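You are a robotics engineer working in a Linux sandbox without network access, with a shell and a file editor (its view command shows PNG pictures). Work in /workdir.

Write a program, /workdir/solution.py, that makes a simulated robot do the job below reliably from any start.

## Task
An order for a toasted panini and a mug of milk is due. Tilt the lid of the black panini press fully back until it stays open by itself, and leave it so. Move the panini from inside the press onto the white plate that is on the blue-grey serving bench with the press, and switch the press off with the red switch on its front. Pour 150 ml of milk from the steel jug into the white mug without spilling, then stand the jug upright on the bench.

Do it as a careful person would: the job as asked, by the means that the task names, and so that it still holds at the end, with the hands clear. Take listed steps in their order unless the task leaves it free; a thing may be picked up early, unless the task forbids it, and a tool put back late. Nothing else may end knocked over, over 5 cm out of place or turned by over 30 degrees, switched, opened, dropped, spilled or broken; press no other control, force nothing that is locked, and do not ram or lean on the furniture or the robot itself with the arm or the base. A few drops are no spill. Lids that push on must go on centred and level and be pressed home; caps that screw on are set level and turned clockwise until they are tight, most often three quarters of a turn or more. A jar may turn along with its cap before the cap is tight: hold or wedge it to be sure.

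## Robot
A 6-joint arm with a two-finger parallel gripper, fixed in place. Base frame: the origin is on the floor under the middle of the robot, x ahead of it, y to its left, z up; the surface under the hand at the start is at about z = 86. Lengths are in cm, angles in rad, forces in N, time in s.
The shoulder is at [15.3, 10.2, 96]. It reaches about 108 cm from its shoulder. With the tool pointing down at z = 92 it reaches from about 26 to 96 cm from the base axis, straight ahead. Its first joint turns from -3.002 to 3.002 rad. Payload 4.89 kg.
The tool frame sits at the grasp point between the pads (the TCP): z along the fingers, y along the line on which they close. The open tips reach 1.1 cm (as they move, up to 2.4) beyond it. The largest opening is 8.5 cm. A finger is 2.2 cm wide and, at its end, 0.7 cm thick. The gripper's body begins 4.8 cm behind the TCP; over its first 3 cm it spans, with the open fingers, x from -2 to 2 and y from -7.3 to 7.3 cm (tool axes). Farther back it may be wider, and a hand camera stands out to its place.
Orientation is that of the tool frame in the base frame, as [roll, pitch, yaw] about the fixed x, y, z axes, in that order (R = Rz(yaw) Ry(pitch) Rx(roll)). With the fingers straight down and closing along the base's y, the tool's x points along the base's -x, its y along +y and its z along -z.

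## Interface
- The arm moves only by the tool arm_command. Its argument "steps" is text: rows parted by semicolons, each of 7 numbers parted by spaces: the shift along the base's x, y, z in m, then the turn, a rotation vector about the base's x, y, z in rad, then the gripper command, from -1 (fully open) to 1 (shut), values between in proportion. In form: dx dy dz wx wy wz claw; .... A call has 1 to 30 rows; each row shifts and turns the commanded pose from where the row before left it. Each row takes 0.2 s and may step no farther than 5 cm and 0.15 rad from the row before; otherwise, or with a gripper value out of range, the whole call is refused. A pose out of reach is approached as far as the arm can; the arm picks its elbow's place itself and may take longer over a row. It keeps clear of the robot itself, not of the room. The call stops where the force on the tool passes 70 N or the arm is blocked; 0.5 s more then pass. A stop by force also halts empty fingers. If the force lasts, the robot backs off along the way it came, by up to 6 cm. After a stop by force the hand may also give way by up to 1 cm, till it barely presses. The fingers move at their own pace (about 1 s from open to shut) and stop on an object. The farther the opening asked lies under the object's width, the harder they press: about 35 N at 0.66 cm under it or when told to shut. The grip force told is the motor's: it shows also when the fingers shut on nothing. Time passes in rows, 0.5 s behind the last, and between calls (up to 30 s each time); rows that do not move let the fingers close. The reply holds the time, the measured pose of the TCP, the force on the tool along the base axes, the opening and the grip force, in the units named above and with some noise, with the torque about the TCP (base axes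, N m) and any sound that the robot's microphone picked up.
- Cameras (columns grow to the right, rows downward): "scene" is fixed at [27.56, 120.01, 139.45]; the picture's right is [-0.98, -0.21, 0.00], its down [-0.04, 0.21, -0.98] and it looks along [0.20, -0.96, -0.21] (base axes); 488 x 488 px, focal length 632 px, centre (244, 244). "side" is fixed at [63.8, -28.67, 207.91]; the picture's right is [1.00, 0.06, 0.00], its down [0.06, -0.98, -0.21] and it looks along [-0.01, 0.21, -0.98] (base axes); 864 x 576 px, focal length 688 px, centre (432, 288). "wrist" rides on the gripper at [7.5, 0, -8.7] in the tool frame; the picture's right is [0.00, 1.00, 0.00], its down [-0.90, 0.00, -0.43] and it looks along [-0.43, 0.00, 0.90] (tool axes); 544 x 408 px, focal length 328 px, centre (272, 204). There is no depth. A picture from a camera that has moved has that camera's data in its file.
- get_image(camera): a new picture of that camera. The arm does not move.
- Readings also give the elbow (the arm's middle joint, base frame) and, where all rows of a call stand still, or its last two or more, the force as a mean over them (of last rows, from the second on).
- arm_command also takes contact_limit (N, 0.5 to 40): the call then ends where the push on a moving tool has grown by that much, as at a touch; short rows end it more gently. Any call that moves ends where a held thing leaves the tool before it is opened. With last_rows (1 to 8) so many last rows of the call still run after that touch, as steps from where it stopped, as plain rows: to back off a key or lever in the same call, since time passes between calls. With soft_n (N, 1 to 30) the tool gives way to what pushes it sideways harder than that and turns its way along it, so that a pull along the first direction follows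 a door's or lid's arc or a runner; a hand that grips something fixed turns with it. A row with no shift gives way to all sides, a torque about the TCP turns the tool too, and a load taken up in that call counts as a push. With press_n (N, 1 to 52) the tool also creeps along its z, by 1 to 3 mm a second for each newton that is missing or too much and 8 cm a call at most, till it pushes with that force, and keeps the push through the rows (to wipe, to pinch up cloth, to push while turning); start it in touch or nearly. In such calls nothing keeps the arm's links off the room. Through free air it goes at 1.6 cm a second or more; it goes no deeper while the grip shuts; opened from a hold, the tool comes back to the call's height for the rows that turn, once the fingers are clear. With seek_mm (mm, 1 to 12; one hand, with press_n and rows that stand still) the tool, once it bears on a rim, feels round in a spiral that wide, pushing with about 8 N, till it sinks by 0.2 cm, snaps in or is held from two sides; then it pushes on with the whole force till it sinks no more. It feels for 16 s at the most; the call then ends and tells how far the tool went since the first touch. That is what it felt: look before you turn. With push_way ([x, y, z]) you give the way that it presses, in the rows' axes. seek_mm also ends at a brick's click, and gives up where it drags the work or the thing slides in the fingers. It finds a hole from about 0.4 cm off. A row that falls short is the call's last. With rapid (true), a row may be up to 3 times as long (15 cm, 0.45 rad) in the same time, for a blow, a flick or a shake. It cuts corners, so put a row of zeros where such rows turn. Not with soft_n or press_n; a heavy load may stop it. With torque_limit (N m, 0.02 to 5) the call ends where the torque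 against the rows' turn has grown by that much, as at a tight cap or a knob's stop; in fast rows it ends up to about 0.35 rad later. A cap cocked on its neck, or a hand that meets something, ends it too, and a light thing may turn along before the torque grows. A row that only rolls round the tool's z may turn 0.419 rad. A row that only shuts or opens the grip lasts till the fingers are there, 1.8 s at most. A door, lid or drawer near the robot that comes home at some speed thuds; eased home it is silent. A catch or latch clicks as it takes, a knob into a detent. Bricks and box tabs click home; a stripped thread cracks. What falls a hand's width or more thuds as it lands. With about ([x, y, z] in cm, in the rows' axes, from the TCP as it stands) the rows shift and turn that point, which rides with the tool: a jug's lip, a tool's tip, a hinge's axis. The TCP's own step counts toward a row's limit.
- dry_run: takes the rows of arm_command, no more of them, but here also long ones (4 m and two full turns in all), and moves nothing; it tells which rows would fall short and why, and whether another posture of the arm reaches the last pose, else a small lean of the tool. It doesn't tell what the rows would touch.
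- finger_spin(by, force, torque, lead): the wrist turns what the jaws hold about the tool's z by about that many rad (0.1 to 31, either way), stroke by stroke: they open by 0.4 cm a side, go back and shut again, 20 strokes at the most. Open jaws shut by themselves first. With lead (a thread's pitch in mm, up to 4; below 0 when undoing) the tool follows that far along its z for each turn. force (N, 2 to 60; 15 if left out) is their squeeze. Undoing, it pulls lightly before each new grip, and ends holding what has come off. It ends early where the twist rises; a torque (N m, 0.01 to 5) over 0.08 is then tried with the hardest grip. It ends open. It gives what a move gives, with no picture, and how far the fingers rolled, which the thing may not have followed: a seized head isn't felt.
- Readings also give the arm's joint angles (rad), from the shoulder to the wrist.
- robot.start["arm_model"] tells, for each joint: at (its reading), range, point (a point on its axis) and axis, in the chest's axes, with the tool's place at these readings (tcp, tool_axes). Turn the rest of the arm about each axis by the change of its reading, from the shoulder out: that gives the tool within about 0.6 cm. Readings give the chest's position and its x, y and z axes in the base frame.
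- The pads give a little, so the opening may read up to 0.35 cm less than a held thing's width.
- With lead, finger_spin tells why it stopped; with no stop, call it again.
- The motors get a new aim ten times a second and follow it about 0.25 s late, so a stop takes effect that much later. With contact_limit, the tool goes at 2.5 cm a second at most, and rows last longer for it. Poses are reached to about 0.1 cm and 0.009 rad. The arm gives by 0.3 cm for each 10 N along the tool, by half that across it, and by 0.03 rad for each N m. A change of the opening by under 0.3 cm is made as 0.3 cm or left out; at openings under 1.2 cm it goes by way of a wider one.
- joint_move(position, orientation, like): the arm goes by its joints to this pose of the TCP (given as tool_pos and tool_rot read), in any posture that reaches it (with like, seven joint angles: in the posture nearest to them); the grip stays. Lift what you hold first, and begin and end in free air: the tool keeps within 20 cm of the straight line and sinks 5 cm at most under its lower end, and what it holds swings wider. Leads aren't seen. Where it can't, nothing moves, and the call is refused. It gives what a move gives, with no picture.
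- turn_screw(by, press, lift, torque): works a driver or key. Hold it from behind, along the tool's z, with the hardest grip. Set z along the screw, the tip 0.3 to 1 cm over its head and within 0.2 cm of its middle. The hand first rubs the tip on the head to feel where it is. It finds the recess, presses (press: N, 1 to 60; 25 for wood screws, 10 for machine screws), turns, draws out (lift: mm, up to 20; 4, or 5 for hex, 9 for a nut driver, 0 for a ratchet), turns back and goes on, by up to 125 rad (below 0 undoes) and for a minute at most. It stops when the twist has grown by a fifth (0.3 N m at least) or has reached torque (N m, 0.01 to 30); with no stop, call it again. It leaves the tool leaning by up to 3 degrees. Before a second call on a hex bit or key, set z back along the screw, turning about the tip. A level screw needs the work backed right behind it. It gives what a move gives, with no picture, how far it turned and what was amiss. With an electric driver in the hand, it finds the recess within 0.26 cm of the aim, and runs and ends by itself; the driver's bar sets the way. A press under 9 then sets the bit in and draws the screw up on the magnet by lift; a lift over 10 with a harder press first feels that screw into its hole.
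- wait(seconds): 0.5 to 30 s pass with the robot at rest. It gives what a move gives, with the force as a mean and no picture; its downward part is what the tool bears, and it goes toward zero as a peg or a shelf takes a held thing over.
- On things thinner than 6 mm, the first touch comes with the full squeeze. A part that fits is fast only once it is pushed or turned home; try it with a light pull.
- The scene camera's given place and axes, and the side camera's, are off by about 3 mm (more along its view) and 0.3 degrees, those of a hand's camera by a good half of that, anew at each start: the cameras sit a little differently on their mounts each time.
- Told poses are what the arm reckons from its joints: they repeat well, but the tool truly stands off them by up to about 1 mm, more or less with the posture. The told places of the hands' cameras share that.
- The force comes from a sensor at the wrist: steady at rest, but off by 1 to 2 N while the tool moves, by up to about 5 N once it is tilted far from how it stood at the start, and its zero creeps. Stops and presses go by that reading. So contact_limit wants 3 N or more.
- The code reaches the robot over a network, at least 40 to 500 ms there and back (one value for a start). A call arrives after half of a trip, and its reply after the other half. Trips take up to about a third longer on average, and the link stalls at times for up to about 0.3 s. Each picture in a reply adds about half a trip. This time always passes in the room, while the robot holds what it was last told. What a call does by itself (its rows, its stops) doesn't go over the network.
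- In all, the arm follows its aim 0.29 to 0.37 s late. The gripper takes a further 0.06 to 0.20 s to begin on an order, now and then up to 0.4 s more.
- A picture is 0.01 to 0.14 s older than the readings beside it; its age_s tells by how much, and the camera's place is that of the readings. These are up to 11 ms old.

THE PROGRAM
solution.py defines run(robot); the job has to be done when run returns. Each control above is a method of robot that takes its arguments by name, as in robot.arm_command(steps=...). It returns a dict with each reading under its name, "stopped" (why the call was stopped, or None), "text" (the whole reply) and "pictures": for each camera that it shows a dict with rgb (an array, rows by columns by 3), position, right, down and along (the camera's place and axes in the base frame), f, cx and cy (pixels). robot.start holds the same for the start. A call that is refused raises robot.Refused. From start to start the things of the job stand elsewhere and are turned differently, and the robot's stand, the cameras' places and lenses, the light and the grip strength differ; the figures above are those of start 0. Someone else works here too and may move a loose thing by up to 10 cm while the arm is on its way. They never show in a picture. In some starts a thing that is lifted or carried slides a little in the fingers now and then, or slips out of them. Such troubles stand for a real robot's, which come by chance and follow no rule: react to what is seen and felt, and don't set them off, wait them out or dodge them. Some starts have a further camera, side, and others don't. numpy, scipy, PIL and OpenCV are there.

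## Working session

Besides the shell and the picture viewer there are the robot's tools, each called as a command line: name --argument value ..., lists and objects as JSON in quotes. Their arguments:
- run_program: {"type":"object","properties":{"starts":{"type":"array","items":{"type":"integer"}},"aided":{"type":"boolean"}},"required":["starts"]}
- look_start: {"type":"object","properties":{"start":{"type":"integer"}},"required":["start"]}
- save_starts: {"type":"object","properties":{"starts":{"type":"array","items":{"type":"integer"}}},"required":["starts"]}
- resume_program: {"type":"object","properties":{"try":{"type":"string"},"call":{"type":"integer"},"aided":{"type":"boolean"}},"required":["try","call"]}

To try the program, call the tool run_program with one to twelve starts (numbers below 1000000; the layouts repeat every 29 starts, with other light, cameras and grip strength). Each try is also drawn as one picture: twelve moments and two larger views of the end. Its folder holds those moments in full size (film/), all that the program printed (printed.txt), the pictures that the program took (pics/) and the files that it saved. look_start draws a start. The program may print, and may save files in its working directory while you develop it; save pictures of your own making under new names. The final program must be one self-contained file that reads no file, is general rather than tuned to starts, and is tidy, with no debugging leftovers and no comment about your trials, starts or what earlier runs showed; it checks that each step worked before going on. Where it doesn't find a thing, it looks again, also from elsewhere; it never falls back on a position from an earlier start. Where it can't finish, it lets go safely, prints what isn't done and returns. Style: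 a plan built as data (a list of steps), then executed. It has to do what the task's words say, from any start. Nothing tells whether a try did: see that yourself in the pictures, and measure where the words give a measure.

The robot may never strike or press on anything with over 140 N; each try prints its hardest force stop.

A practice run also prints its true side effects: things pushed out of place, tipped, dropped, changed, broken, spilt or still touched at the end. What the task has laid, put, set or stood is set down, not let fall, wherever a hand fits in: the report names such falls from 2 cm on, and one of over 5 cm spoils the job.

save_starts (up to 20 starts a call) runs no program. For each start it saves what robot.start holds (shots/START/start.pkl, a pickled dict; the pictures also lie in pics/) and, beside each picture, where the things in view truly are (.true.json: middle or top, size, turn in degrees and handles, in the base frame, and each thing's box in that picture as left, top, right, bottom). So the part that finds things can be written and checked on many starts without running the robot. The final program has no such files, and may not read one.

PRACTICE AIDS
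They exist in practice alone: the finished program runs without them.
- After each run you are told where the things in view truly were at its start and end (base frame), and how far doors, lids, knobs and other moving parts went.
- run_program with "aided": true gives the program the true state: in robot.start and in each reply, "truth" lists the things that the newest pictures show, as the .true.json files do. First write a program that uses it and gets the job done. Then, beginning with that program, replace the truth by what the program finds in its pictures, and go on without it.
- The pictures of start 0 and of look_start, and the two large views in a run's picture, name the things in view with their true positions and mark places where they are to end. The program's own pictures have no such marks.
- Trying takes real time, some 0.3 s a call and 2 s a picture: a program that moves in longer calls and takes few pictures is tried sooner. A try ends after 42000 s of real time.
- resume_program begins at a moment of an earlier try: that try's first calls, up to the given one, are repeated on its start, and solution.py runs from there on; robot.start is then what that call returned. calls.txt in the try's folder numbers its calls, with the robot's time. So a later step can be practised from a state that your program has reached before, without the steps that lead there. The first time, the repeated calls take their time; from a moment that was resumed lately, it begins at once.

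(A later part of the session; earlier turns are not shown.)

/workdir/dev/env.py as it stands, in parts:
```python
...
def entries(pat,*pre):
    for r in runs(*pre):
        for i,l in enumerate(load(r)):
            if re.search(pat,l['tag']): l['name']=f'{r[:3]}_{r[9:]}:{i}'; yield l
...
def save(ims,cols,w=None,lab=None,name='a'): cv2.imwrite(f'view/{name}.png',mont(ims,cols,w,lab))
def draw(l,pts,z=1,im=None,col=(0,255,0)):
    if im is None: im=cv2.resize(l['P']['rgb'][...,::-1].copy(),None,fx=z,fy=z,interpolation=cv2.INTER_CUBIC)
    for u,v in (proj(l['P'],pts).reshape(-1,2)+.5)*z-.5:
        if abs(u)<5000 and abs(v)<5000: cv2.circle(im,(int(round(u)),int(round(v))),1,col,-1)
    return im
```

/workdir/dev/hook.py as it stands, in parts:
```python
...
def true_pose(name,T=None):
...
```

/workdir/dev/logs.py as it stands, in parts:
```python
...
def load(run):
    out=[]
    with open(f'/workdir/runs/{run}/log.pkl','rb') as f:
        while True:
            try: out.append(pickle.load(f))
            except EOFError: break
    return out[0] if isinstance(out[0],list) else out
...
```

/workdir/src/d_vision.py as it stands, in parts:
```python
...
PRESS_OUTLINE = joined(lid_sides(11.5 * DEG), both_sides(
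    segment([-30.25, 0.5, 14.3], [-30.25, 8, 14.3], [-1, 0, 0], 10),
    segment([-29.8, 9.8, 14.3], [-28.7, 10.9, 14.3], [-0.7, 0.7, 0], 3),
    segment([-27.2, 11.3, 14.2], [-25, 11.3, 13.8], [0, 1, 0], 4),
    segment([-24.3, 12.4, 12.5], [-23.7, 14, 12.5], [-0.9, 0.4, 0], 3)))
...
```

```bash
cd /workdir && cat src/e_job.py
```

```text
# ---------------------------------------------------------------- the job

def ring_of_balls(radius, height, size, count=12):
    return [[*(radius * heading(angle))[:2], height, size] for angle in np.arange(count) * 2 * np.pi / count]


# Balls that cover the things that are carried, each in its own frame.
LOADS = {
    None: np.zeros((0, 4)),
    'panini': np.array([[x, y, PANINI_HEIGHT / 2, PANINI_HEIGHT / 2]
                        for x in np.linspace(-11.6, 11.6, 9) for y in (-1.4, 1.4)]),
    'jug': np.array(ring_of_balls(3.8, 0.5, 0.5) + ring_of_balls(3.4, 4.0, 0.7) + ring_of_balls(3.0, 8.0, 0.6)
                    + [[-5.5, 0, 3.8, 0.9], [-7.2, 0, 5.5, 0.9], [-7.3, 0, 8.0, 0.9], [-5.5, 0, 9.0, 0.9]]),
}

# The tool in the frames of the things it takes. On the jug the fingers straddle the
# body and the rim wedges between their links, so that the jug cannot swing.
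PANINI_GRIP = Pose([0.0, 0.0, 2.3], axes(-UP, [1, 0, 0]))
JUG_GRIP = Pose([0.0, 0.0, 7.0], axes([np.sin(20 * DEG), 0, -np.cos(20 * DEG)], [1, 0, 0]))

# Camera places (x, y, height over the bench) for looking over the bench.
SURVEYS = (((47, -26, 47), (47, -1, 47), (47, 24, 47)),
           ((36, 36, 40), (56, 36, 40), (56, 12, 40), (36, 12, 40),
            (36, -12, 40), (56, -12, 40), (56, -36, 40), (36, -36, 40)))
AROUND = ((0, 0), (0, 0), (9, 0), (0, 9), (-9, 0), (0, -9))


class Job:
    """What is known of the scene, and the steps that change it."""

    def __init__(self, robot):
        self.robot = robot
        self.arm = Arm(robot)
        self.things = {}
        self.lid_up = False
        self.held = None
        self.grasp = Pose()
        self.milk_at_first = None
        self.milk_left = None

    # -- getting about

    def blocks(self, without=()):
        """Obstacles on the bench."""
        known = {name: pose for name, pose in self.things.items() if name != self.held and name not in without}
        found = []
        if 'press' in known:
            press = known['press']
            found += [block(press, (-11.7, 0), 13.2, 15, 0, 7), block(press, (-10, 0), 35, 80, 0, 3.3),
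                      block(press, (3, 0), 5, 15, 0, 38) if self.lid_up else block(press, (-15, 0), 15.5, 15, 0, 16)]
        if 'plate' in known:
            found += [block(known['plate'], (0, 0), 0, 0, PLATE_RADIUS, PLATE_HEIGHT)]
        if 'panini' in known:
            top = known['panini'].pos[2] - BENCH + PANINI_HEIGHT
            found += [block(known['panini'], (0, 0), PANINI_LENGTH / 2 - 2, PANINI_WIDTH / 2 - 2, 2, top)]
        if 'mug' in known:
            found += [block(known['mug'], (0, 0), 0, 0, MUG_RADIUS, MUG_HEIGHT),
                      block(known['mug'], (MUG_HANDLE - 2.7, 0), 2, 0, 0.8, MUG_HEIGHT - 1)]
        if 'jug' in known:
            found += [block(known['jug'], (0, 0), 0, 0, JUG_RADIUS, JUG_HEIGHT),
                      block(known['jug'], (2.8 - JUG_HANDLE, 0), 2, 0, 0.8, JUG_HEIGHT - 1)]
        return found

    def load(self):
        return placed(self.grasp, LOADS[self.held])

    def holding_at(self, pose):
        """The tool pose that puts the held thing at a pose."""
        return pose @ self.grasp.inverse()

    def travel(self, goal):
        pace = (2.5, 0.09) if self.held else (4.5, 0.135)
        way = self.arm.route(goal, self.blocks(), self.load(), *pace)
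        if way is None:
            raise Trouble('there is no free way to %s' % np.round(goal.pos))
        self.arm.follow(way)

    # -- looking

    def look(self):
        return View(self.robot.get_image(camera='wrist')['pictures']['wrist'], self.arm.pose, self.arm.width,
                    self.held, self.grasp)

    def look_from(self, poses):
        """A view from the first of these poses that the arm can take, or None."""
        for pose in poses:
            if path_clearance([pose], self.blocks(), self.load()) > 1.5:
                self.travel(pose)
                return self.look()
        return None

    def viewpoints(self, name, place):
        """Tool poses, best first, from which a thing at this place shows well."""
        if name == 'press':
            return [camera_pose(place + [-back, 0, height], place + [-22, 0, 6])
                    for back, height in ((38, 42), (42, 40), (46, 38))]
        if name == 'panini':
            yaw = self.things['panini'].yaw
            return [camera_pose(place + 6 * heading(yaw + flip) + [-back, 0, 29], place, -heading(yaw + flip))
                    for back in (0, 5, 10, 15) for flip in self.by_ease(yaw, place)]
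        if self.held:
            rot = turn(z=(self.arm.pose @ self.grasp).yaw)
            stand_off, height = (rot @ [-11, 0, 0], 13.5) if self.held == 'jug' else (0, 13.5)
            return [self.holding_at(Pose(place + stand_off + height * UP, rot))]
        height = 40 if name == 'plate' else 30
        return [camera_pose(place + [back, 0, height], place + [1.5, 0, 6]) for back in (0, 4, -4)]

    def by_ease(self, yaw, place):
        """The two ways round (0, pi) of a hand along this yaw, the less twisted first."""
        inward = np.arctan2(-place[1], ARM_ROOT[0] - place[0])
        return sorted((0.0, np.pi), key=lambda flip: abs(wrapped(yaw + flip - inward - 0.2)))

    def spot(self, name, view, reach):
        """Look for a thing in one view, within reach of its last place; keeps and returns what is found."""
        found = FINDERS[name]([view], self.things[name], reach, self.things)
        if found is not None:
            self.things[name] = found
        return found

    def locate(self, name):
        """Find a thing anew from close by: where it was, else around there, else anywhere."""
        for shift in AROUND:
            last = self.things[name]
            view = self.look_from(self.viewpoints(name, last.pos + [*shift, 0]))
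            found = self.spot(name, view, 14.0) if view else None
            if found is not None and found.distance(last) < 1.5:
                return found
        if not self.held:
            del self.things[name]
            self.survey()
            view = self.look_from(self.viewpoints(name, self.things[name].pos))
            if view and self.spot(name, view, 5.0) is not None:
                return self.things[name]
        raise Trouble('the %s was not found' % name)

    def survey(self):
        """Look over the bench until the press, the plate, the mug and the jug are known."""
        if self.arm.pose.pos[2] < BENCH + 30:
            self.arm.move(self.arm.pose.raised(min(15.0, BENCH + 30 - self.arm.pose.pos[2])))
        self.arm.opening = 0.0
        for places, side in zip(SURVEYS, (0, -12)):
            if self.arm.pose.pos[1] > 0:
                places = places[::-1]
            views = [self.look_from([camera_pose(BENCH * UP + place, [*place[:2], BENCH])]) for place in places]
            views = [view for view in views if view]
            for name in ('plate', 'mug', 'jug'):
                if name not in self.things:
                    self.note(name, FINDERS[name](views, standing(45, 0), 55.0, self.things))
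            if 'press' not in self.things:
                view = self.look_from(self.viewpoints('press', standing(100, side - 4).pos))
                self.note('press', view and find_press([view], standing(100, side - 4), 20.0, self.things))
            missing = [name for name in ('press', 'plate', 'mug', 'jug') if name not in self.things]
            if not missing:
                self.arm.opening = FULL_OPENING
                return
        raise Trouble('not found: ' + ', '.join(missing))

    def note(self, name, pose):
        if pose is not None:
            self.things[name] = pose

    # -- the lid

    def at_bar(self, angle, pitch):
        """Tool pose with the lid's bar between the fingers, the hand pitched down by `pitch`."""
        press = self.things['press']
        along = np.clip(press.inverse()(ARM_ROOT)[1], -4, 4)
        place = HINGE + [-BAR_REACH * np.cos(angle), along, BAR_REACH * np.sin(angle)]
        return press @ Pose(place, axes([np.cos(pitch), 0, -np.sin(pitch)], [0, -1, 0]))

    def lid_arc(self):
        """Tool poses that lead the bar up and over, flattening the hand as its reach runs out."""
        poses, pitch = [], 45 * DEG
        for degrees in [*range(17, 60, 3), *np.arange(60, 100.1, 1.25)]:
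            pitch = min(pitch, np.interp(degrees, [60, 78, 88, 100], [45, 40, 35, 22]) * DEG)
            while pitch > 10 * DEG and reachable(self.at_bar(degrees * DEG, pitch)) is None:
                pitch -= DEG
            if pitch <= 10 * DEG:
                break
            poses.append(self.at_bar(degrees * DEG, pitch))
        return poses

    def open_lid(self):
        self.arm.opening = 0.0
        self.locate('press')
        start, arc = self.at_bar(BAR_SHUT, 45 * DEG), self.lid_arc()
        self.arm.opening = 4.6
        self.travel(start @ Pose([0, 0, -9]))
        self.arm.move(start @ Pose([0, 0, -4.5]))
        if self.arm.feel(start, 8):
            self.arm.move(start @ Pose([0, 0, -9]))
            raise Trouble("the fingers did not get round the lid's bar")
        # The bar rides loosely between the fingers; a firm grip would drag the press.
        self.arm.grip(2 * BAR_RADIUS + 0.7)
        self.arm.follow(arc)
        self.arm.wait(1)
        self.arm.move(arc[-1] @ Pose([0, 0, -8]), step=2)
        self.lid_up = True
        self.arm.opening = FULL_OPENING

    def lid_is_open(self):
        press = self.things['press']
        view = self.look_from([camera_pose(press([-back, 0, 40]), press([-6, 0, 12])) for back in (40, 44)])
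        self.lid_up = lid_stands_open(view, press)
        return self.lid_up

    # -- the panini

    def take_panini(self):
        if 'panini' not in self.things:
            self.things['panini'] = self.things['press'] @ Pose(GRILL_MIDDLE, turn(z=np.pi / 2))
        panini = self.locate('panini')
        grips = [panini @ Pose(rot=turn(z=flip)) for flip in self.by_ease(panini.yaw, panini.pos)]
        grips = [pose for pose in grips if path_clearance([pose @ PANINI_GRIP], self.blocks(['panini', 'plate'])) > -1]
        if not grips:
            raise Trouble('the panini lies where the hand cannot take it')
        panini = self.things['panini'] = grips[0]
        grip = panini @ PANINI_GRIP
        self.travel(within_reach(grip.raised(8)))
        seen = self.spot('panini', self.look(), 6.0)
        if seen is None or seen.distance(panini) > 1.5:
            raise Trouble('the panini has moved')
        self.arm.move(grip.raised(3))
        if self.arm.feel(grip, 4, step=0.5) and self.arm.pose.pos[2] > grip.pos[2] + 1:
            self.arm.move(within_reach(grip.raised(8)))
            raise Trouble('the fingers came down on something')
        self.squeeze_gently()
        self.held, self.grasp = 'panini', self.arm.pose.inverse() @ panini
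        self.arm.move(self.arm.pose.raised(3), step=0.8)
        self.check_panini_held()

    def squeeze_gently(self):
        """Close on the panini just enough to carry it."""
        for opening in PANINI_WIDTH - np.arange(0.15, 1.0, 0.1):
            self.arm.grip(opening + 0.6)
            self.arm.grip(opening)
            self.arm.wait(0.5)
            if self.arm.squeeze > 4.0:
                return
        raise Trouble('the fingers did not find the panini')

    def check_panini_held(self):
        if self.arm.squeeze < 1.5:
            self.things['panini'] = self.arm.pose @ self.grasp
            self.held = None
            raise Trouble('the panini slipped from the fingers')

    def on_plate(self):
        """The panini's pose on the plate that leaves the most room and needs the least turn."""
        plate, now = self.things['plate'], (self.arm.pose @ self.grasp).yaw
        others = self.blocks(['plate', 'press'])

        def merit(pose):
            if reachable(self.holding_at(pose)) is None or reachable(self.holding_at(pose.raised(12))) is None:
                return -np.inf
            room = path_clearance([self.holding_at(pose)], others, self.load())
            spare = clearance(placed(pose, LOADS['panini']), self.blocks(['plate']))
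            return min(room, 3) * 4 + min(spare, 12) - 2 * abs(wrapped(pose.yaw - now))

        return max((Pose(plate.pos + 1.8 * UP, turn(z=now + k * 15 * DEG)) for k in range(-8, 9)), key=merit)

    def put_panini(self):
        for _ in range(4):
            goal = self.holding_at(self.on_plate())
            self.travel(goal.raised(11))
            self.check_panini_held()
            self.locate('plate')
            if self.holding_at(self.on_plate()).distance(goal) > 1.5:
                continue
            plate = self.things['plate']
            goal = self.holding_at(self.on_plate())
            self.arm.move(goal.raised(3), step=2)
            self.check_panini_held()
            seen = self.spot('plate', self.look(), 4.0)
            if seen is not None and seen.distance(plate) < 1.0:
                break
            self.arm.move(goal.raised(11), step=2)
        else:
            raise Trouble('the plate did not stay where it was seen')
        for _ in range(3):
            if not self.arm.feel(goal.raised(-1.2), 3) or self.arm.pose.pos[2] < goal.pos[2] + 0.5:
                break
        self.release()

    def release(self):
        """Let go of what is held where it is, and draw the hand up."""
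        self.things[self.held] = self.arm.pose @ self.grasp
        self.held, self.grasp = None, Pose()
        self.arm.grip(FULL_OPENING)
        self.arm.move(self.arm.pose.raised(2), step=0.7)
        self.arm.move(within_reach(self.arm.pose.raised(7)), step=2.5)

    def serve_panini(self):
        if self.held != 'panini':
            self.locate('plate')
            self.take_panini()
        self.put_panini()

    def panini_is_served(self):
        panini = self.locate('panini')
        plate = self.spot('plate', self.look(), 14.0) or self.locate('plate')
        return panini.distance(plate) < 3.5

    # -- the switch

    def see_lamp(self):
        """The lit lamp's place beside the switch, or None if it is dark."""
        press = self.things['press']
        for back in (14, 19):
            view = self.look_from([camera_pose(press(LAMP + [-back, 0, 24]), press(LAMP + [-1, 0, 0]))])
            lamp = find_lamp(view, press)
            if lamp is not None:
                return lamp
        return None

    def switch_off(self):
        lamp, press = self.see_lamp(), self.things['press']
        if lamp is None:
            lamp = press(LAMP)
        rocker = Pose(lamp, press.rot) @ Pose(SWITCH - LAMP)
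        rot = axes([np.sin(22 * DEG), 0, -np.cos(22 * DEG)], [-1, 0, 0])
        tip = rot @ [-1.1, 0, 2.4]
        before, pressed = (rocker @ Pose([x, 0, 0.6] - tip, rot) for x in (-2.0, 0.7))
        self.arm.opening = 0.0
        self.travel(before.raised(12))
        self.arm.move(before.raised(2), step=3)
        self.arm.move(before, step=1)
        self.arm.feel(pressed, 14, step=0.15)
        self.arm.move(before, step=1)
        self.arm.move(before.raised(12), step=3)
        self.arm.opening = FULL_OPENING

    def press_is_off(self):
        return self.see_lamp() is None

    # -- the jug

    def take_jug(self):
        jug = self.locate('jug')
        # The body is round, so the hand may sit a little askew where its last joint needs that.
        for skew in (0, 4, -4, 8, -8, 12, -12):
            offset = Pose(rot=turn(z=skew * DEG)) @ JUG_GRIP
            if path_clearance([(jug @ offset).raised(h) for h in (8, 4, 0)], self.blocks(['jug'])) > 0.3:
                break
        else:
            raise Trouble('the jug stands where the hand cannot take it')
        self.travel((jug @ offset).raised(8))
        seen = self.spot('jug', self.look(), 3.0)
        if seen is None or seen.distance(jug) > 0.8:
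            raise Trouble('the jug has moved')
        jug = self.things['jug'] = Pose(seen.pos, jug.rot)
        grip = jug @ offset
        self.arm.move(grip.raised(6), step=2)
        touched = self.arm.feel(grip.raised(1), 3, step=0.5) or self.arm.feel(grip.raised(-0.7), 3, step=0.25)
        if not touched or self.arm.pose.pos[2] > grip.pos[2] + 0.15:
            self.arm.move(grip.raised(8), step=2)
            raise Trouble('the fingers did not settle round the jug')
        self.arm.grip(0.0)
        self.held, self.grasp = 'jug', self.arm.pose.inverse() @ jug
        self.jug_home = jug
        self.arm.move(self.arm.pose.raised(2.2), step=0.6)
        self.arm.wait(1)
        self.read_jug()

    def read_jug(self):
        """See how the upright jug sits in the hand and how much it holds."""
        view = self.look()
        self.grasp = self.seat_of_jug(view)
        self.milk_left = milk_in_jug(view, view.tool @ self.grasp)
        if self.milk_at_first is None:
            self.milk_at_first = self.milk_left

    def seat_of_jug(self, view):
        return jug_in_hand(view, self.grasp)

    def carries(self, start, goal):
        """(cost, poses) of the ways on which the upright jug might be carried, cheapest first."""
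        along = (goal.pos - start.pos) * [1, 1, 0]
        across = np.cross(UP, along) / max(np.linalg.norm(along), 1e-6)
        short = wrapped(goal.yaw - start.yaw)
        options = [(1.5 * height + abs(bulge) / 4 + max(0.0, -bulge * across[0]) / 2 + 2 * abs(spin), height, bulge, spin)
                   for height in (2.0, 4.5, 7.0, 12.5) for bulge in (0, 7, -7, 14, -14)
                   for spin in (short, short - np.sign(short) * 2 * np.pi)]
        for cost, height, bulge, spin in sorted(options):
            count = int(max(np.hypot(np.linalg.norm(along), 2.4 * bulge) / 1.6, abs(spin) / 0.07)) + 4
            shares = np.linspace(0, 1, count + 1)
            shares = shares - np.sin(2 * np.pi * shares) / (4 * np.pi)
            way = [standing(*(start.pos + k * along + bulge * np.sin(np.pi * k) * across)[:2], start.yaw + k * spin, height)
                   for k in shares]
            yield cost, line(start, way[0], 1.2) + way[1:] + line(way[-1], goal, 1.2)

    def plan_carry(self, goal, budget=np.inf):
        """Cost and tool poses of the best free way for the jug to a pose."""
        start, blocks, load = self.arm.pose @ self.grasp, self.blocks(), self.load()
        ends = [path_clearance([self.holding_at(pose)], blocks, load) for pose in (start, goal)]
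        wanted = min(2.0, *ends) - 0.4
        for cost, way in self.carries(start, goal):
            if cost >= budget:
                break
            poses = [self.holding_at(pose) for pose in way]
            if path_clearance(poses[::2] + poses[-1:], blocks, load) >= wanted > -np.inf:
                return cost, poses
        return np.inf, None

    def plan_pour(self, ready, last):
        """The direction to pour in, the jug's height before it tilts, and the way there."""
        mug, blocks, load = self.things['mug'], self.blocks(), self.load()
        toward = np.arctan2(*(mug.pos - (self.arm.pose @ self.grasp).pos)[1::-1])
        best = (np.inf, None)
        for aside in sorted(np.arange(-180, 180, 10) * DEG, key=abs):
            for lift in (2.0, 4.5, 7.0):
                jugs = [pouring_pose(mug, toward + aside, lift, ready, tilt) for tilt in np.linspace(0, last, 16)]
                poses = [self.holding_at(jug) for jug in jugs]
                if path_clearance(poses, blocks, load) < 0.4:
                    continue
                room = path_clearance(poses, self.blocks(['mug']), load)
                handle = abs(wrapped(toward + aside + np.pi - mug.yaw))
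                overhang = max(0.0, min(mug.pos[0], self.jug_home.pos[0]) - jugs[0].pos[0])
                cost = 1.5 * lift + 2 * abs(aside) + overhang + 4 * max(0.0, 2.5 - room) + 20 * max(0.0, 1.2 - handle)
                more, way = self.plan_carry(jugs[0], best[0] - cost)
                if cost + more < best[0]:
                    best = (cost + more, (toward + aside, lift, way))
        if best[1] is None:
            raise Trouble('there is no free way to pour into the mug')
        return best[1]

    def bring_jug_to_mug(self, ready, last):
        """Carry the jug to where it starts to tilt, following the mug if that has been moved."""
        for _ in range(4):
            mug = self.things['mug']
            direction, lift, way = self.plan_pour(ready, last)
            self.arm.follow(way)
            self.arm.wait(1)
            view = self.look()
            self.grasp = self.seat_of_jug(view)
            seen = self.spot('mug', view, 3.0)
            if seen is not None and seen.distance(mug) < 0.8:
                return direction, lift
            self.locate('mug')
        raise Trouble('the mug did not stay where it was seen')

    def tilt_jug(self, direction, lift, ready, first, last, rate):
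        tilts = np.linspace(first, last, int(np.ceil(abs(last - first) / rate)) + 1)
        self.arm.follow([self.holding_at(pouring_pose(self.things['mug'], direction, lift, ready, tilt))
                         for tilt in tilts[1:]])

    def pour_milk(self):
        if self.held != 'jug':
            self.locate('mug')
            self.take_jug()
        ready = tilt_that_leaves(self.milk_left) - 8 * DEG
        last = tilt_that_leaves(self.milk_at_first - MILK_ML)
        direction, lift = self.bring_jug_to_mug(ready, last + 3 * DEG)
        self.tilt_jug(direction, lift, ready, 0.0, ready, 2 * DEG)
        view = self.look()
        self.tilt_jug(direction, lift, ready, ready, last, DEG)
        self.arm.wait(3)
        self.tilt_jug(direction, lift, ready, last, ready, 1.5 * DEG)
        self.arm.wait(1)
        self.tilt_jug(direction, lift, ready, ready, 0.0, 2 * DEG)
        self.arm.wait(2)
        self.read_jug()

    def milk_is_poured(self):
        return True

    def stand_jug(self):
        cost, way = self.plan_carry(self.jug_home.raised(2))
        if way is None:
            raise Trouble('there is no free way back for the jug')
        self.arm.follow(way)
        self.grasp = self.seat_of_jug(self.look())
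        self.arm.feel(self.holding_at(self.jug_home.raised(-0.8)), 4, step=0.25)
        self.release()

    def jug_stands(self):
        return self.locate('jug') is not None

    def withdraw(self):
        self.travel(camera_pose(np.array([46.0, 0.0, BENCH + 45]), [46.0, 0.0, BENCH]))


Step = namedtuple('Step', 'what act check tries')

PLAN = [
    Step('find the things on the bench', Job.survey, None, 2),
    Step('tilt the lid fully back', Job.open_lid, Job.lid_is_open, 3),
    Step('move the panini onto the plate', Job.serve_panini, Job.panini_is_served, 6),
    Step('switch the press off', Job.switch_off, Job.press_is_off, 3),
    Step('pour the milk into the mug', Job.pour_milk, Job.milk_is_poured, 6),
    Step('stand the jug on the bench', Job.stand_jug, Job.jug_stands, 3),
    Step('take the hand clear', Job.withdraw, None, 2),
]


def attempt(job, step):
    """Do a step until its check passes; tells whether it did."""
    for _ in range(step.tries):
        try:
            step.act(job)
            if step.check is None or step.check(job):
                return True
            print('not yet done: %s' % step.what)
        except (Trouble, job.robot.Refused) as trouble:
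            print('%s: %s' % (step.what, trouble))
    return False


def run(robot):
    job = Job(robot)
    for index, step in enumerate(PLAN):
        if not attempt(job, step):
            print('NOT DONE: ' + '; '.join(later.what for later in PLAN[index:]))
            return
        print('done: ' + step.what)
```

```bash
cd /workdir && cat dev/hook.py dev/env.py dev/t_find.py dev/logs.py dev/collect.py dev/stub_vision.py
```

```text
# ======== development only
import pickle, sys, time
TRUTH={}; LOG=[]
def true_pose(name,T=None):
    T=TRUTH if T is None else T
    t=T.get({'press':'panini press lid','plate':'side plate','mug':'mug','jug':'steel milk jug','panini':'cheese panini'}[name])
    if t is None: return None
    if name=='press': return standing(*t['pivot'][:2])
    yaw=t['yaw']*DEG; c=np.array(t['centre'],float)
    if name=='plate': return standing(*c[:2])
    if name=='panini': return Pose(c-1.85*UP,turn(z=yaw+np.pi/2))
    c=c-1.9*heading(yaw)
    return standing(*c[:2],yaw+(np.pi if name=='jug' else 0))
class Spy:
    def __init__(s,r): s._r=r; s.start=r.start; s.Refused=r.Refused; s._see(r.start); s.clock=0
    def _see(s,rep):
        for t in rep.get('truth') or []: TRUTH[t['name']]=t
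    def __getattr__(s,n):
        f=getattr(s._r,n)
        def g(**k):
            rep=f(**k); s._see(rep); s.clock=rep.get('clock',s.clock)
            if rep.get('heard'): print('   heard',rep['heard'],s.clock)
            if rep.get('stopped'): print('   stop',s.clock,rep['stopped'][:48],rep['tool_pos'],rep['force'])
            if 'short' in rep.get('text','') and n=='arm_command': print('   SHORT',s.clock,rep['text'][:300])
            return rep
        return g
_look=Job.look
def look(self):
    f=sys._getframe(1); names=[]
    while f and f.f_code.co_name not in ('attempt','run'):
        n=f.f_code.co_name
        if n=='locate': n+=':'+f.f_locals['name']
        if n not in('look_from','<listcomp>'): names.append(n)
        f=f.f_back
    pic=self.robot.get_image(camera='wrist')['pictures']['wrist']
    keep={k:TRUTH[k] for k in ('panini press lid','side plate','mug','steel milk jug','cheese panini','panini press switch') if k in TRUTH}
    LOG.append(dict(tag='<'.join(names),P=pic,p=self.arm.pose.pos,R=self.arm.pose.rot,width=self.arm.width,held=self.held,grasp=(self.grasp.pos,self.grasp.rot),truth=keep,clock=self.robot.clock,
                    things={k:(v.pos,v.rot) for k,v in self.things.items()},squeeze=self.arm.squeeze))
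    with open('log.pkl','ab') as o: pickle.dump(LOG.pop(),o)
    return View(pic,self.arm.pose,self.arm.width,self.held,self.grasp)
Job.look=look
def _trace(cls,name,show=lambda self,r:''):
    f=getattr(cls,name)
    def g(self,*a,**k):
        r=f(self,*a,**k); print('  ',name,self.robot.clock,show(self,r)); return r
    setattr(cls,name,g)
_trace(Job,'squeeze_gently',lambda s,r:(round(s.arm.opening,2),s.arm.width,s.arm.squeeze))
_trace(Job,'check_panini_held',lambda s,r:(s.arm.width,s.arm.squeeze,s.arm.reading['force']))
_trace(Job,'read_jug',lambda s,r:(s.arm.width,s.arm.squeeze,'milk',round(s.milk_left,1),round(s.milk_at_first-s.milk_left,1),s.grasp.inverse().pos.round(2)))
_trace(Job,'plan_pour',lambda s,r:(round(r[0]/DEG),r[1],len(r[2]),round(max((p@s.grasp).pos[2] for p in r[2])-86,1)))
_run=run
def run(robot):
    _run(Spy(robot))
import sys,glob,os,re,time
sys.path.insert(0,'/workdir/dev'); os.chdir('/workdir')
from logs import load,mont
for _f in ['src/a_head.py','src/b_arm.py','src/c_milk.py']+(['src/d_vision.py'] if os.path.exists('src/d_vision.py') else []): exec(compile(open(_f).read(),_f,'exec'))
exec(open('dev/hook.py').read().split('class Spy')[0])
def runs(*pre): return [os.path.basename(r) for p in pre for r in sorted(glob.glob(f'runs/{p}_*')) if os.path.exists(r+'/log.pkl')]
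def entries(pat,*pre):
    for r in runs(*pre):
        for i,l in enumerate(load(r)):
            if re.search(pat,l['tag']): l['name']=f'{r[:3]}_{r[9:]}:{i}'; yield l
def view(l): return View(l['P'],Pose(l['p'],l['R']),l['width'],l['held'],Pose(*l['grasp']))
def proj(P,X):
    d=np.asarray(X,float)-P['position']; z=d@P['along']
    return np.stack([P['cx']+P['f']*(d@P['right'])/z,P['cy']+P['f']*(d@P['down'])/z],-1)-.5
def rect(P,pose,half,s=20,gain=1.):
    g=np.arange(-half,half,1/s); X=pose(np.stack(np.broadcast_arrays(g[None,:],-g[:,None],0.),-1))
    uv=proj(P,X).astype(np.float32); return np.clip(cv2.remap(P['rgb'][...,::-1].copy(),uv[...,0],uv[...,1],cv2.INTER_CUBIC)*gain,0,255).astype(np.uint8)
def save(ims,cols,w=None,lab=None,name='a'): cv2.imwrite(f'view/{name}.png',mont(ims,cols,w,lab))
def draw(l,pts,z=1,im=None,col=(0,255,0)):
    if im is None: im=cv2.resize(l['P']['rgb'][...,::-1].copy(),None,fx=z,fy=z,interpolation=cv2.INTER_CUBIC)
    for u,v in (proj(l['P'],pts).reshape(-1,2)+.5)*z-.5:
        if abs(u)<5000 and abs(v)<5000: cv2.circle(im,(int(round(u)),int(round(v))),1,col,-1)
    return im
exec(open('/workdir/dev/env.py').read())
PRE=sys.argv[2].split(',') if len(sys.argv)>2 else ['014','015']
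SC=[]
_b=best_of
def best_of(fits,least):
    SC.append(sorted([round(s,2) for p,s in fits],reverse=True)[:2]); return _b(fits,least)
def err(name,p,t):
    if p is None: return 'NONE'
    d=(p.pos-t.pos)[:2]; y=wrapped(p.yaw-t.yaw)/DEG
    if name=='panini': y=wrapped(2*y*DEG)/2/DEG
    return '%5.2f %5.2f %4.0f'%(*d,0 if name=='plate' else y) if name!='press' else '%5.2f %5.2f %4.1f'%(*d,y)
def TH(l): return {k:Pose(*v) for k,v in l['things'].items()}
what=sys.argv[1]
if what=='survey':
    for r in runs(*PRE):
        L=load(r); V=[view(l) for l in L[:3]]; T={}; out=r[9:]; t0=time.time(); tr=L[6]['truth']
        for n in ('plate','mug','jug'):
            p=FINDERS[n](V,standing(45,0),55.,T); out+=' | %s %s %s'%(n,err(n,p,true_pose(n,tr)),SC[-1])
            if p: T[n]=p
        p=find_press([view(L[3])],standing(100,-4),20.,T); print(out,'| press',err('press',p,true_pose('press',tr)),SC[-1],round(time.time()-t0,1))
else:
    pat={'press':'^locate:press','plate':'^(locate:plate|put_panini|panini_is)','mug':'^(locate:mug|bring|pour_milk|read_jug<g<pour)','jug':'^(locate:jug|take_jug)','panini':'^(locate:panini|take_panini)'}[what]
    rng=np.random.default_rng(0); last=None
    for l in entries(pat,*PRE):
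        t=true_pose(what,l['truth']); big=l['tag'].startswith('locate'); T=TH(l)
        near=t@Pose([*rng.uniform(-1,1,2)*(7 if big else 1.5),0],turn(z=rng.uniform(-.3,.3) if what!='press' else 0))
        p=FINDERS[what]([view(l)],near,14. if big else 4.,T)
        k=l['name'].split(':')[0]
        print(('\n'+k if k!=last else ''),'|',l['name'].split(':')[1],err(what,p,t),SC[-1],end=''); last=k
    print()
import pickle,cv2,numpy as np,sys
sys.path.insert(0,'/workdir')
from mont import mont
def load(run):
    out=[]
    with open(f'/workdir/runs/{run}/log.pkl','rb') as f:
        while True:
            try: out.append(pickle.load(f))
            except EOFError: break
    return out[0] if isinstance(out[0],list) else out
if __name__=='__main__':
    import re
    runs=sys.argv[1].split(','); sel=sys.argv[2]; cols=int(sys.argv[3]); w=int(sys.argv[4]); ims=[]; lab=[]
    for r in runs:
        L=load(r)
        idx=eval(sel) if sel[0] in '[r' and not sel.startswith('read') else [i for i,l in enumerate(L) if re.search(sel,l['tag'])]
        for i in idx: ims.append(L[i]['P']['rgb'][...,::-1]); lab.append(f"{r[9:]}:{i} {L[i]['tag'][:30]}")
    cv2.imwrite('/workdir/view/'+(sys.argv[5] if len(sys.argv)>5 else 'a')+'.png',mont(ims,cols,w,lab))

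def _extra(self):
    m=self.things['mug'].pos
    for off in ([0,0,27],[6,0,25],[0,7,25],[-6,-3,25]):
        self.look_from([camera_pose(m+off,m+[1.5,0,6])])
PLAN.insert(-1,Step('extra',_extra,None,1))
_pm=Job.pour_milk
def _pour(self):
    _pm(self); self.locate('mug')
PLAN[4]=PLAN[4]._replace(act=_pour)
import random
LAST=random.SystemRandom().choice([66,69,72,74,78,80,83]); print('LAST',LAST)
def tilt_that_leaves(ml): return (50 if ml>200 else LAST)*DEG
class View:
    def __init__(s,picture,tool,width,held=None,grasp=None):
        s.P=picture; s.tool=tool; s.width=width; s.held=held; s.grasp=grasp
def _f(name):
    return lambda views,near,reach,things: (lambda p: p if p is not None and p.distance(near)<reach else None)(true_pose(name))
FINDERS={n:_f(n) for n in ('press','plate','mug','jug','panini')}
find_press=FINDERS['press']
def lid_stands_open(view,press): return TRUTH['panini press lid']['now']>95
def find_lamp(view,press): return true_pose('press')(LAMP) if TRUTH['panini press switch']['now']>0 else None
def jug_in_hand(view,grasp): return grasp
def milk_in_jug(view,jug): return 260.
```

```bash
cd /workdir && for w in press plate mug jug panini; do echo == $w; timeout 500 python3 dev/t_find.py $w; done 2>&1 | cut -c1-420
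```

```text
== press

014_1 | 4  0.29  1.18  1.1 [0.59]
014_23 | 4  0.19  0.76  1.6 [0.63]
014_28 | 4  0.24  0.65 -0.4 [0.61]
014_4 | 4 -0.11  0.46 -0.9 [0.61]
015_29 | 4  0.21  0.34  1.2 [0.64]
015_37 | 4  0.12  0.71 -0.9 [0.64]
015_40 | 4  0.03 -0.40 -2.2 [0.59]
015_42 | 4  0.11 -0.93 -2.1 [0.61]
015_47 | 4  0.13  1.06 -0.5 [0.66]
015_48 | 4  0.35  0.67 -0.8 [0.65]
015_50 | 4 -0.07 -0.86 -2.6 [0.59]
015_53 | 4  0.09  0.29 -1.3 [0.62]
== plate

014_1 | 6  0.12  0.05    0 [0.88, 0.14] | 9 NONE [0.43, 0.36] | 10  0.09  0.11    0 [0.82, 0.24] | 12  0.21 -0.13    0 [0.69, 0.09]
014_23 | 6  0.13  0.37    0 [0.85, 0.17] | 9 -5.32 13.28    0 [0.57, 0.39] | 10 -0.25  0.14    0 [0.81, 0.24] | 12  0.37 -0.36    0 [0.67, 0.1]
014_28 | 6  0.17 -0.20    0 [0.83, 0.15] | 9 NONE [0.39, 0.13] | 10  0.04 -0.13    0 [0.77, 0.25] | 12  0.06 -0.20    0 [0.63, 0.1]
014_4 | 6 -0.27 -0.25    0 [0.87, 0.14] | 9 NONE [0.38, 0.27] | 10 -0.07 -0.01    0 [0.77, 0.24] | 12 -0.20 -0.09    0 [0.64, 0.13]
015_29 | 6  0.05 -0.19    0 [0.88, 0.16] | 9 NONE [0.39, 0.31] | 10  0.06 -0.15    0 [0.83, 0.2] | 12  0.11 -0.23    0 [0.68, 0.11]
015_37 | 6  0.04  0.03    0 [0.86, 0.12] | 9 NONE [0.43, 0.17] | 10  0.12 -0.35    0 [0.87, 0.2] | 12  0.24 -0.09    0 [0.62, 0.12]
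015_40 | 6  0.02  0.21    0 [0.84, 0.12] | 9 NONE [0.28, 0.25] | 10 -0.15 -0.17    0 [0.78, 0.2] | 12  0.22  0.01    0 [0.62, 0.1]
015_42 | 6  0.06  0.01    0 [0.86, 0.16] | 9 NONE [0.34, 0.21] | 10  0.16  0.05    0 [0.86, 0.28] | 12  0.22 -0.01    0 [0.66, 0.14]
015_47 | 6  0.08  0.24    0 [0.87, 0.18] | 9 NONE [0.27, 0.14] | 10 -0.12 -0.10    0 [0.87, 0.17] | 12  0.04  0.13    0 [0.63, 0.13]
015_48 | 6  0.24 -0.13    0 [0.88, 0.11] | 9 NONE [0.37, 0.25] | 10 -0.08 -0.19    0 [0.82, 0.2] | 12  0.10 -0.48    0 [0.67, 0.09]
015_50 | 6 -0.08 -0.03    0 [0.82, 0.14] | 9 NONE [0.36, 0.25] | 10 -0.21 -0.50    0 [0.56, 0.2] | 12 -0.06  0.03    0 [0.62, 0.12]
015_53 | 6 -0.06 -0.15    0 [0.88, 0.22] | 9 NONE [0.33, 0.26] | 10 -0.02 -0.17    0 [0.85, 0.21] | 12 -0.14 -0.21    0 [0.66, 0.09]
== mug

014_1 | 20  0.15  0.03   -3 [0.95, 0.08] | 24  0.06 -0.03   14 [0.99, -0.01] | 25  0.05 -0.08    1 [0.68, -0.04] | 26  0.04 -0.03  -17 [0.89, 0.01] | 27  0.09 -0.02    1 [0.88, 0.33]
014_23 | 18  0.04  0.19    3 [0.9, 0.12] | 22 -0.29 -0.06  -16 [0.99, 0.0] | 23 -0.24  0.01    5 [0.69, -0.1] | 24 -0.26 -0.10   17 [0.68, -0.06] | 25 -0.34 -0.05    5 [0.74, 0.27]
014_28 | 16  0.07 -0.27    3 [0.91, 0.08] | 20  0.10 -0.11   -7 [0.99, 0.0] | 21  0.12 -0.03   15 [0.72, 0.0] | 22  0.10 -0.11   -6 [0.59, 0.0] | 23  0.11 -0.13   -4 [0.69, 0.2]
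014_4 | 18 -0.18 -0.37    2 [0.85, 0.08] | 22  0.12 -0.10   10 [0.96, 0.05] | 23  0.06 -0.13  -15 [0.72, 0.01] | 24  0.08 -0.14   -2 [0.81, 0.02] | 25  0.08 -0.18  -15 [0.65, 0.17]
015_29 | 16 -0.05 -0.15   -2 [0.97, 0.23] | 20  0.09 -0.13   -2 [0.98, 0.0] | 21  0.19 -0.13   -2 [0.85, 0.02] | 22  0.14 -0.08   15 [0.99, 0.06] | 23  0.14 -0.04    0 [0.97, 0.16]
015_37 | 16  0.09 -0.11   -1 [0.93, 0.08] | 20  0.05 -0.11    9 [0.99, 0.0] | 21  0.03 -0.13   10 [0.92, 0.1] | 22 -0.01 -0.11    7 [0.99, 0.0] | 23 -0.05 -0.18    8 [0.94, 0.14]
015_40 | 16 -0.04 -0.06    2 [0.85, 0.22] | 20 -0.12 -0.25   16 [0.99, -0.0] | 21 -0.13 -0.23   13 [0.77, 0.03] | 22 -0.06 -0.27   -9 [0.58, 0.0] | 23 -0.17 -0.21   -8 [0.72, 0.28]
015_42 | 16  0.21 -0.08   -2 [0.96, 0.09] | 20  0.12  0.10    4 [0.99, 0.0] | 21  0.14  0.16  -17 [0.78, 0.0] | 22  0.09  0.13   15 [0.85, 0.0] | 23  0.16  0.19    0 [0.91, 0.28]
015_47 | 16  0.06  0.23   -2 [0.94, 0.08] | 20  0.21  0.10    0 [0.98, 0.11] | 21 NONE [0.4, 0.0] | 22  0.28  0.09    0 [0.96, 0.07] | 23  0.18  0.18   -2 [0.9, 0.21]
015_48 | 16  0.27 -0.10   -2 [0.93, 0.04] | 20 -0.17 -0.19    2 [0.98, 0.01] | 21 -0.19 -0.14  -12 [0.7, 0.06] | 22 -0.13 -0.13  -16 [0.9, 0.03] | 23 -0.17 -0.18   11 [0.93, 0.18]
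015_50 | 16  0.03 -0.03   -2 [0.83, 0.17] | 20  0.12 -0.05   -6 [0.98, 0.05] | 21  0.11 -0.04   -4 [0.41, 0.0] | 22  0.12 -0.14   -4 [0.58, 0.02] | 23  0.18 -0.13   -4 [0.64, 0.17]
015_53 | 16 -0.07 -0.17   -2 [0.95, 0.03] | 20 -0.26  0.00   -5 [0.99, 0.0] | 21 -0.37 -0.13  -11 [0.69, 0.0] | 22 -0.27 -0.14    6 [0.86, 0.0] | 23 -0.28 -0.08    0 [0.86, 0.21]
== jug

014_1 | 21 -0.01  0.02   -1 [0.46, 0.21] | 22 -0.11 -0.04    0 [0.55, 0.22] | 29 -0.08  0.08    0 [0.5, 0.2]
014_23 | 19  0.01  0.26    1 [0.49, 0.21] | 20 -0.12 -0.32    2 [0.5, 0.16] | 27 -0.01  0.36  -10 [0.43, 0.26]
014_28 | 17  0.31 -0.00   -2 [0.48, 0.24] | 18  0.27 -0.06   -0 [0.51, 0.21] | 25  0.17 -0.21    1 [0.47, 0.25]
014_4 | 19 -0.17 -0.12   -0 [0.45, 0.18] | 20 -0.37  0.02    3 [0.55, 0.25] | 27 -0.18 -0.14    1 [0.44, 0.26]
015_29 | 17  0.20 -0.16   -1 [0.47, 0.25] | 18 -0.08 -0.11    3 [0.5, 0.17] | 25  0.22 -0.11   -2 [0.46, 0.26] | 26  0.14 -0.09   -2 [0.45, 0.2]
015_37 | 17  0.09  0.21   -2 [0.39, 0.25] | 18 -0.11  0.13  -14 [0.42, 0.23] | 25  0.11  0.20   -1 [0.46, 0.2] | 26  0.18  0.17   -1 [0.38, 0.19]
015_40 | 17 -0.10  0.23   -1 [0.47, 0.23] | 18  0.12 -0.13    3 [0.55, 0.18] | 25 -0.07  0.24   -1 [0.48, 0.22]
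015_42 | 17  0.04  0.17    1 [0.47, 0.29] | 18  0.08  0.13    1 [0.55, 0.16] | 25 -0.00  0.10    1 [0.46, 0.29]
015_47 | 17  0.01  0.11    1 [0.51, 0.2] | 18 -0.19 -0.07   -1 [0.45, 0.19] | 25 -0.00  0.13    1 [0.46, 0.21]
015_48 | 17  0.28 -0.18   -2 [0.48, 0.25] | 18  0.18 -0.25    0 [0.48, 0.25] | 25  0.33 -0.15   -3 [0.48, 0.22]
015_50 | 17 -0.03  0.14    1 [0.46, 0.32] | 18 -0.02  0.04   88 [0.47, 0.24] | 25 -0.07  0.03   -1 [0.49, 0.31]
015_53 | 17  0.01 -0.10   -2 [0.49, 0.28] | 18 -0.08  0.06  -71 [0.39, 0.21] | 25  0.01 -0.22   -1 [0.47, 0.31]
== panini

014_1 | 7 -0.15  0.18    1 [0.67] | 8 -0.07  0.98   -0 [0.81] | 11  0.07 -0.16    0 [0.71]
014_23 | 7 -0.58  0.32    2 [0.61] | 8 -0.46  0.96    0 [0.78] | 11  0.20 -0.27    1 [0.68]
014_28 | 7 -0.06  0.19    1 [0.64] | 8  0.03  0.84    0 [0.8] | 11 -0.15 -0.19    0 [0.69]
014_4 | 7 -0.36 -0.02    1 [0.68] | 8 -0.14  0.76   -0 [0.83] | 11 -0.38 -0.11    0 [0.72]
015_29 | 7 -0.15 -0.07    1 [0.82] | 8  0.04  0.50    1 [0.9] | 11  0.02  0.04    1 [0.84]
015_37 | 7 -0.30 -0.08    1 [0.71] | 8 -0.19  0.80    0 [0.83] | 11  0.43 -0.29   -1 [0.71]
015_40 | 7 -0.40  0.08    1 [0.62] | 8 -0.31  0.91    0 [0.79] | 11  0.04  0.28   -0 [0.62]
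015_42 | 7 -0.04  0.19    1 [0.79] | 8  0.11  0.75    1 [0.88] | 11  0.18  0.15    1 [0.83]
015_47 | 7 -0.25  0.29    1 [0.7] | 8 -0.14  1.03    1 [0.83] | 11 -0.01  0.09   -0 [0.69]
015_48 | 7 -0.19  0.06    1 [0.73] | 8 -0.14  1.00    0 [0.84] | 11 -0.05 -0.45    1 [0.75]
015_50 | 7 -0.33 -0.65    2 [0.58] | 8 -0.20  1.22    0 [0.74] | 11 -0.12 -1.05    1 [0.66]
015_53 | 7 -0.19  0.01    0 [0.75] | 8 -0.08  0.90   -0 [0.84] | 11 -0.37 -0.31    0 [0.77]
```

```bash
cd /workdir && python3 - <<'E'
exec(open('dev/env.py').read())
for i,l in enumerate(load('015_start42')): print(i,l['tag'],l['held'],round(l['clock']),np.round(l['p'],1))
E
nproc; python3 dev/logs.py 015_start37,015_start50,015_start42 '[0,1,2,3,4]' 5 380
```

```text
0 survey None 2 [ 50.1 -26.  121.9]
1 survey None 4 [ 50.   -1.  121.9]
2 survey None 6 [ 50.   24.  121.9]
3 survey None 9 [ 69.3  -4.1 119.1]
4 locate:press<open_lid None 10 [ 72.6  -6.9 119.1]
5 lid_is_open None 38 [ 73.9  -7.  121.3]
6 locate:plate<serve_panini None 41 [ 43.2 -22.  115.2]
7 locate:panini<take_panini<serve_panini None 44 [ 88.1  -7.8 110.5]
8 take_panini<serve_panini None 45 [ 88.   -7.1 102.2]
9 locate:plate<put_panini<serve_panini panini 64 [ 39.8 -22.1 101.8]
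10 put_panini<serve_panini panini 66 [ 39.7 -22.   93.1]
11 locate:panini<panini_is_served None 74 [ 39.2 -22.6 106.6]
12 panini_is_served None 74 [ 39.2 -22.6 106.6]
13 see_lamp<switch_off None 77 [ 72.4 -15.5 104.4]
14 see_lamp<press_is_off None 89 [ 72.4 -15.5 104.4]
15 see_lamp<press_is_off None 90 [ 68.6 -15.5 105.7]
16 locate:mug<pour_milk<_pour None 93 [ 44.8  -2.3 105.2]
17 locate:jug<take_jug<pour_milk<_pour None 94 [ 40.4  14.6 105.1]
18 take_jug<pour_milk<_pour None 99 [ 36.9  14.6 101. ]
19 read_jug<g<take_jug<pour_milk<_pour jug 110 [36.8 14.7 95.1]
20 bring_jug_to_mug<pour_milk<_pour jug 116 [37.1  6.5 95.2]
21 pour_milk<_pour jug 120 [38.2  4.2 98.9]
22 read_jug<g<pour_milk<_pour jug 148 [37.2  6.4 95.2]
23 locate:mug<_pour jug 150 [ 36.5   7.9 106.7]
24 stand_jug jug 155 [36.8 14.6 95.2]
25 locate:jug<jug_stands None 166 [ 40.5  14.6 105.2]
26 _extra None 168 [ 44.8  -2.4 102.2]
27 _extra None 170 [47.4 -2.3 99.5]
28 _extra None 171 [ 44.8   1.  100.8]
29 _extra None 173 [ 41.8  -3.9 101.9]
2
```

View /workdir/view/a.png

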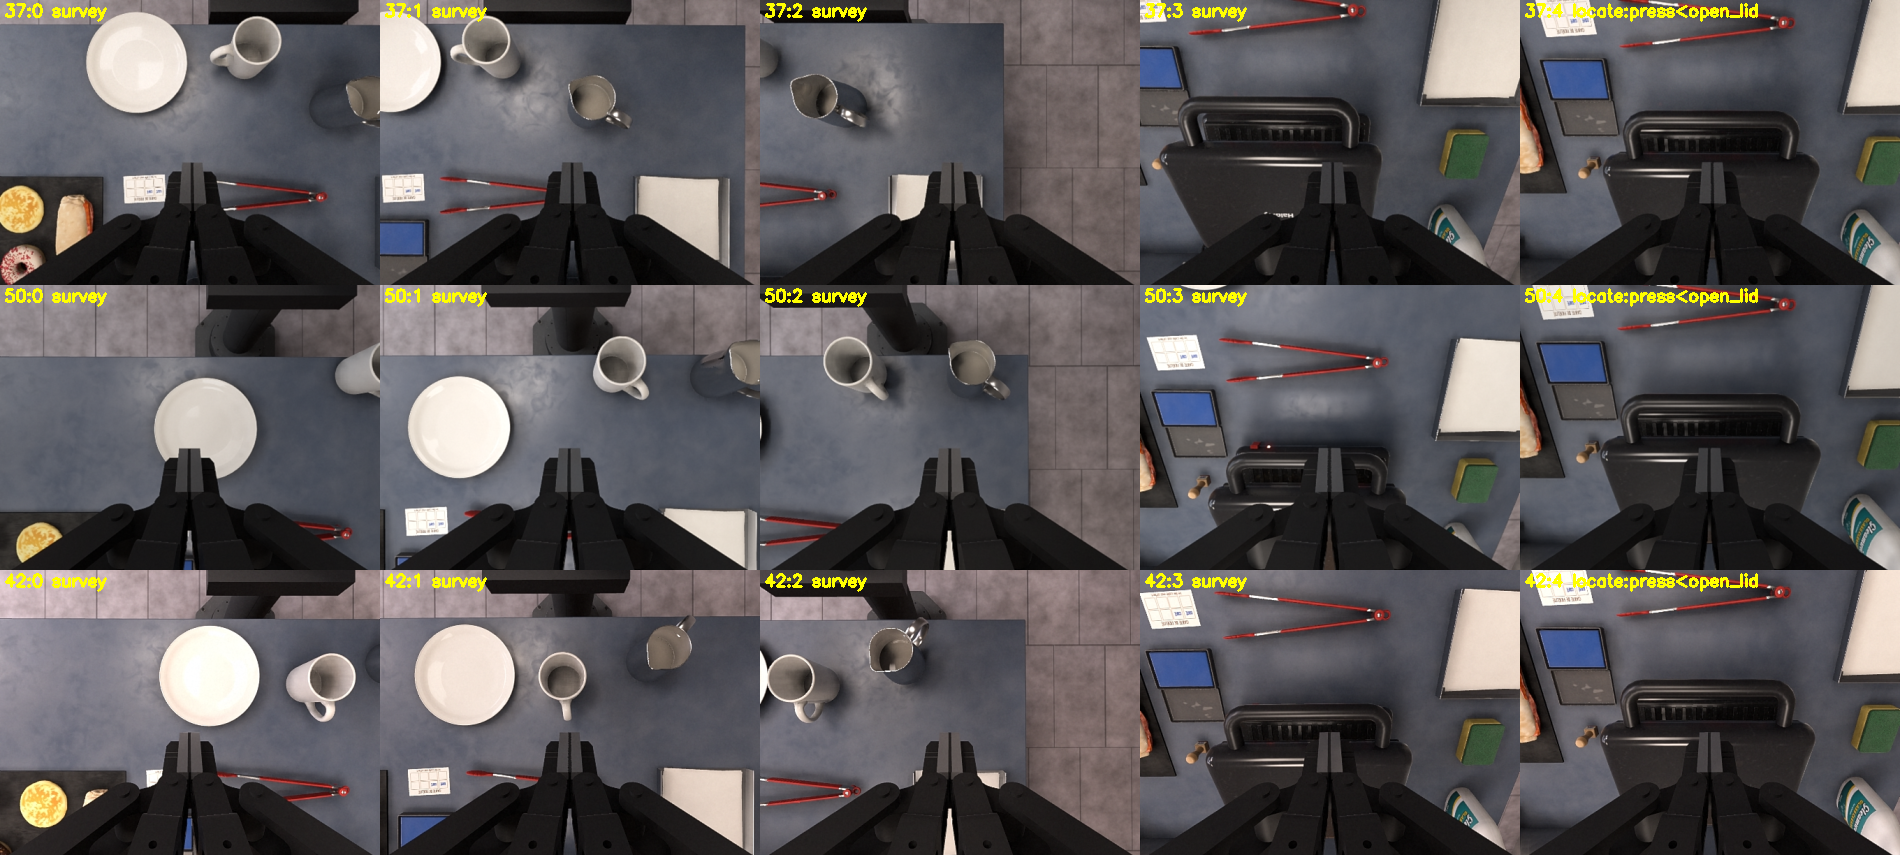

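```bash
cd /workdir && python3 - <<'E'
exec(open('dev/env.py').read())
ims=[]
for l in list(entries('^locate:press','014','015'))[:12:4]:
    t=true_pose('press',l['truth'])
    l['P']=dict(l['P']); l['P']['rgb']=np.clip(l['P']['rgb']*2.,0,255).astype(np.uint8)
    im=draw(l,t(PRESS_OUTLINE[0]),2)
    ims.append(im[200:700])
save(ims,1)
E
```

```text
(no output)
```

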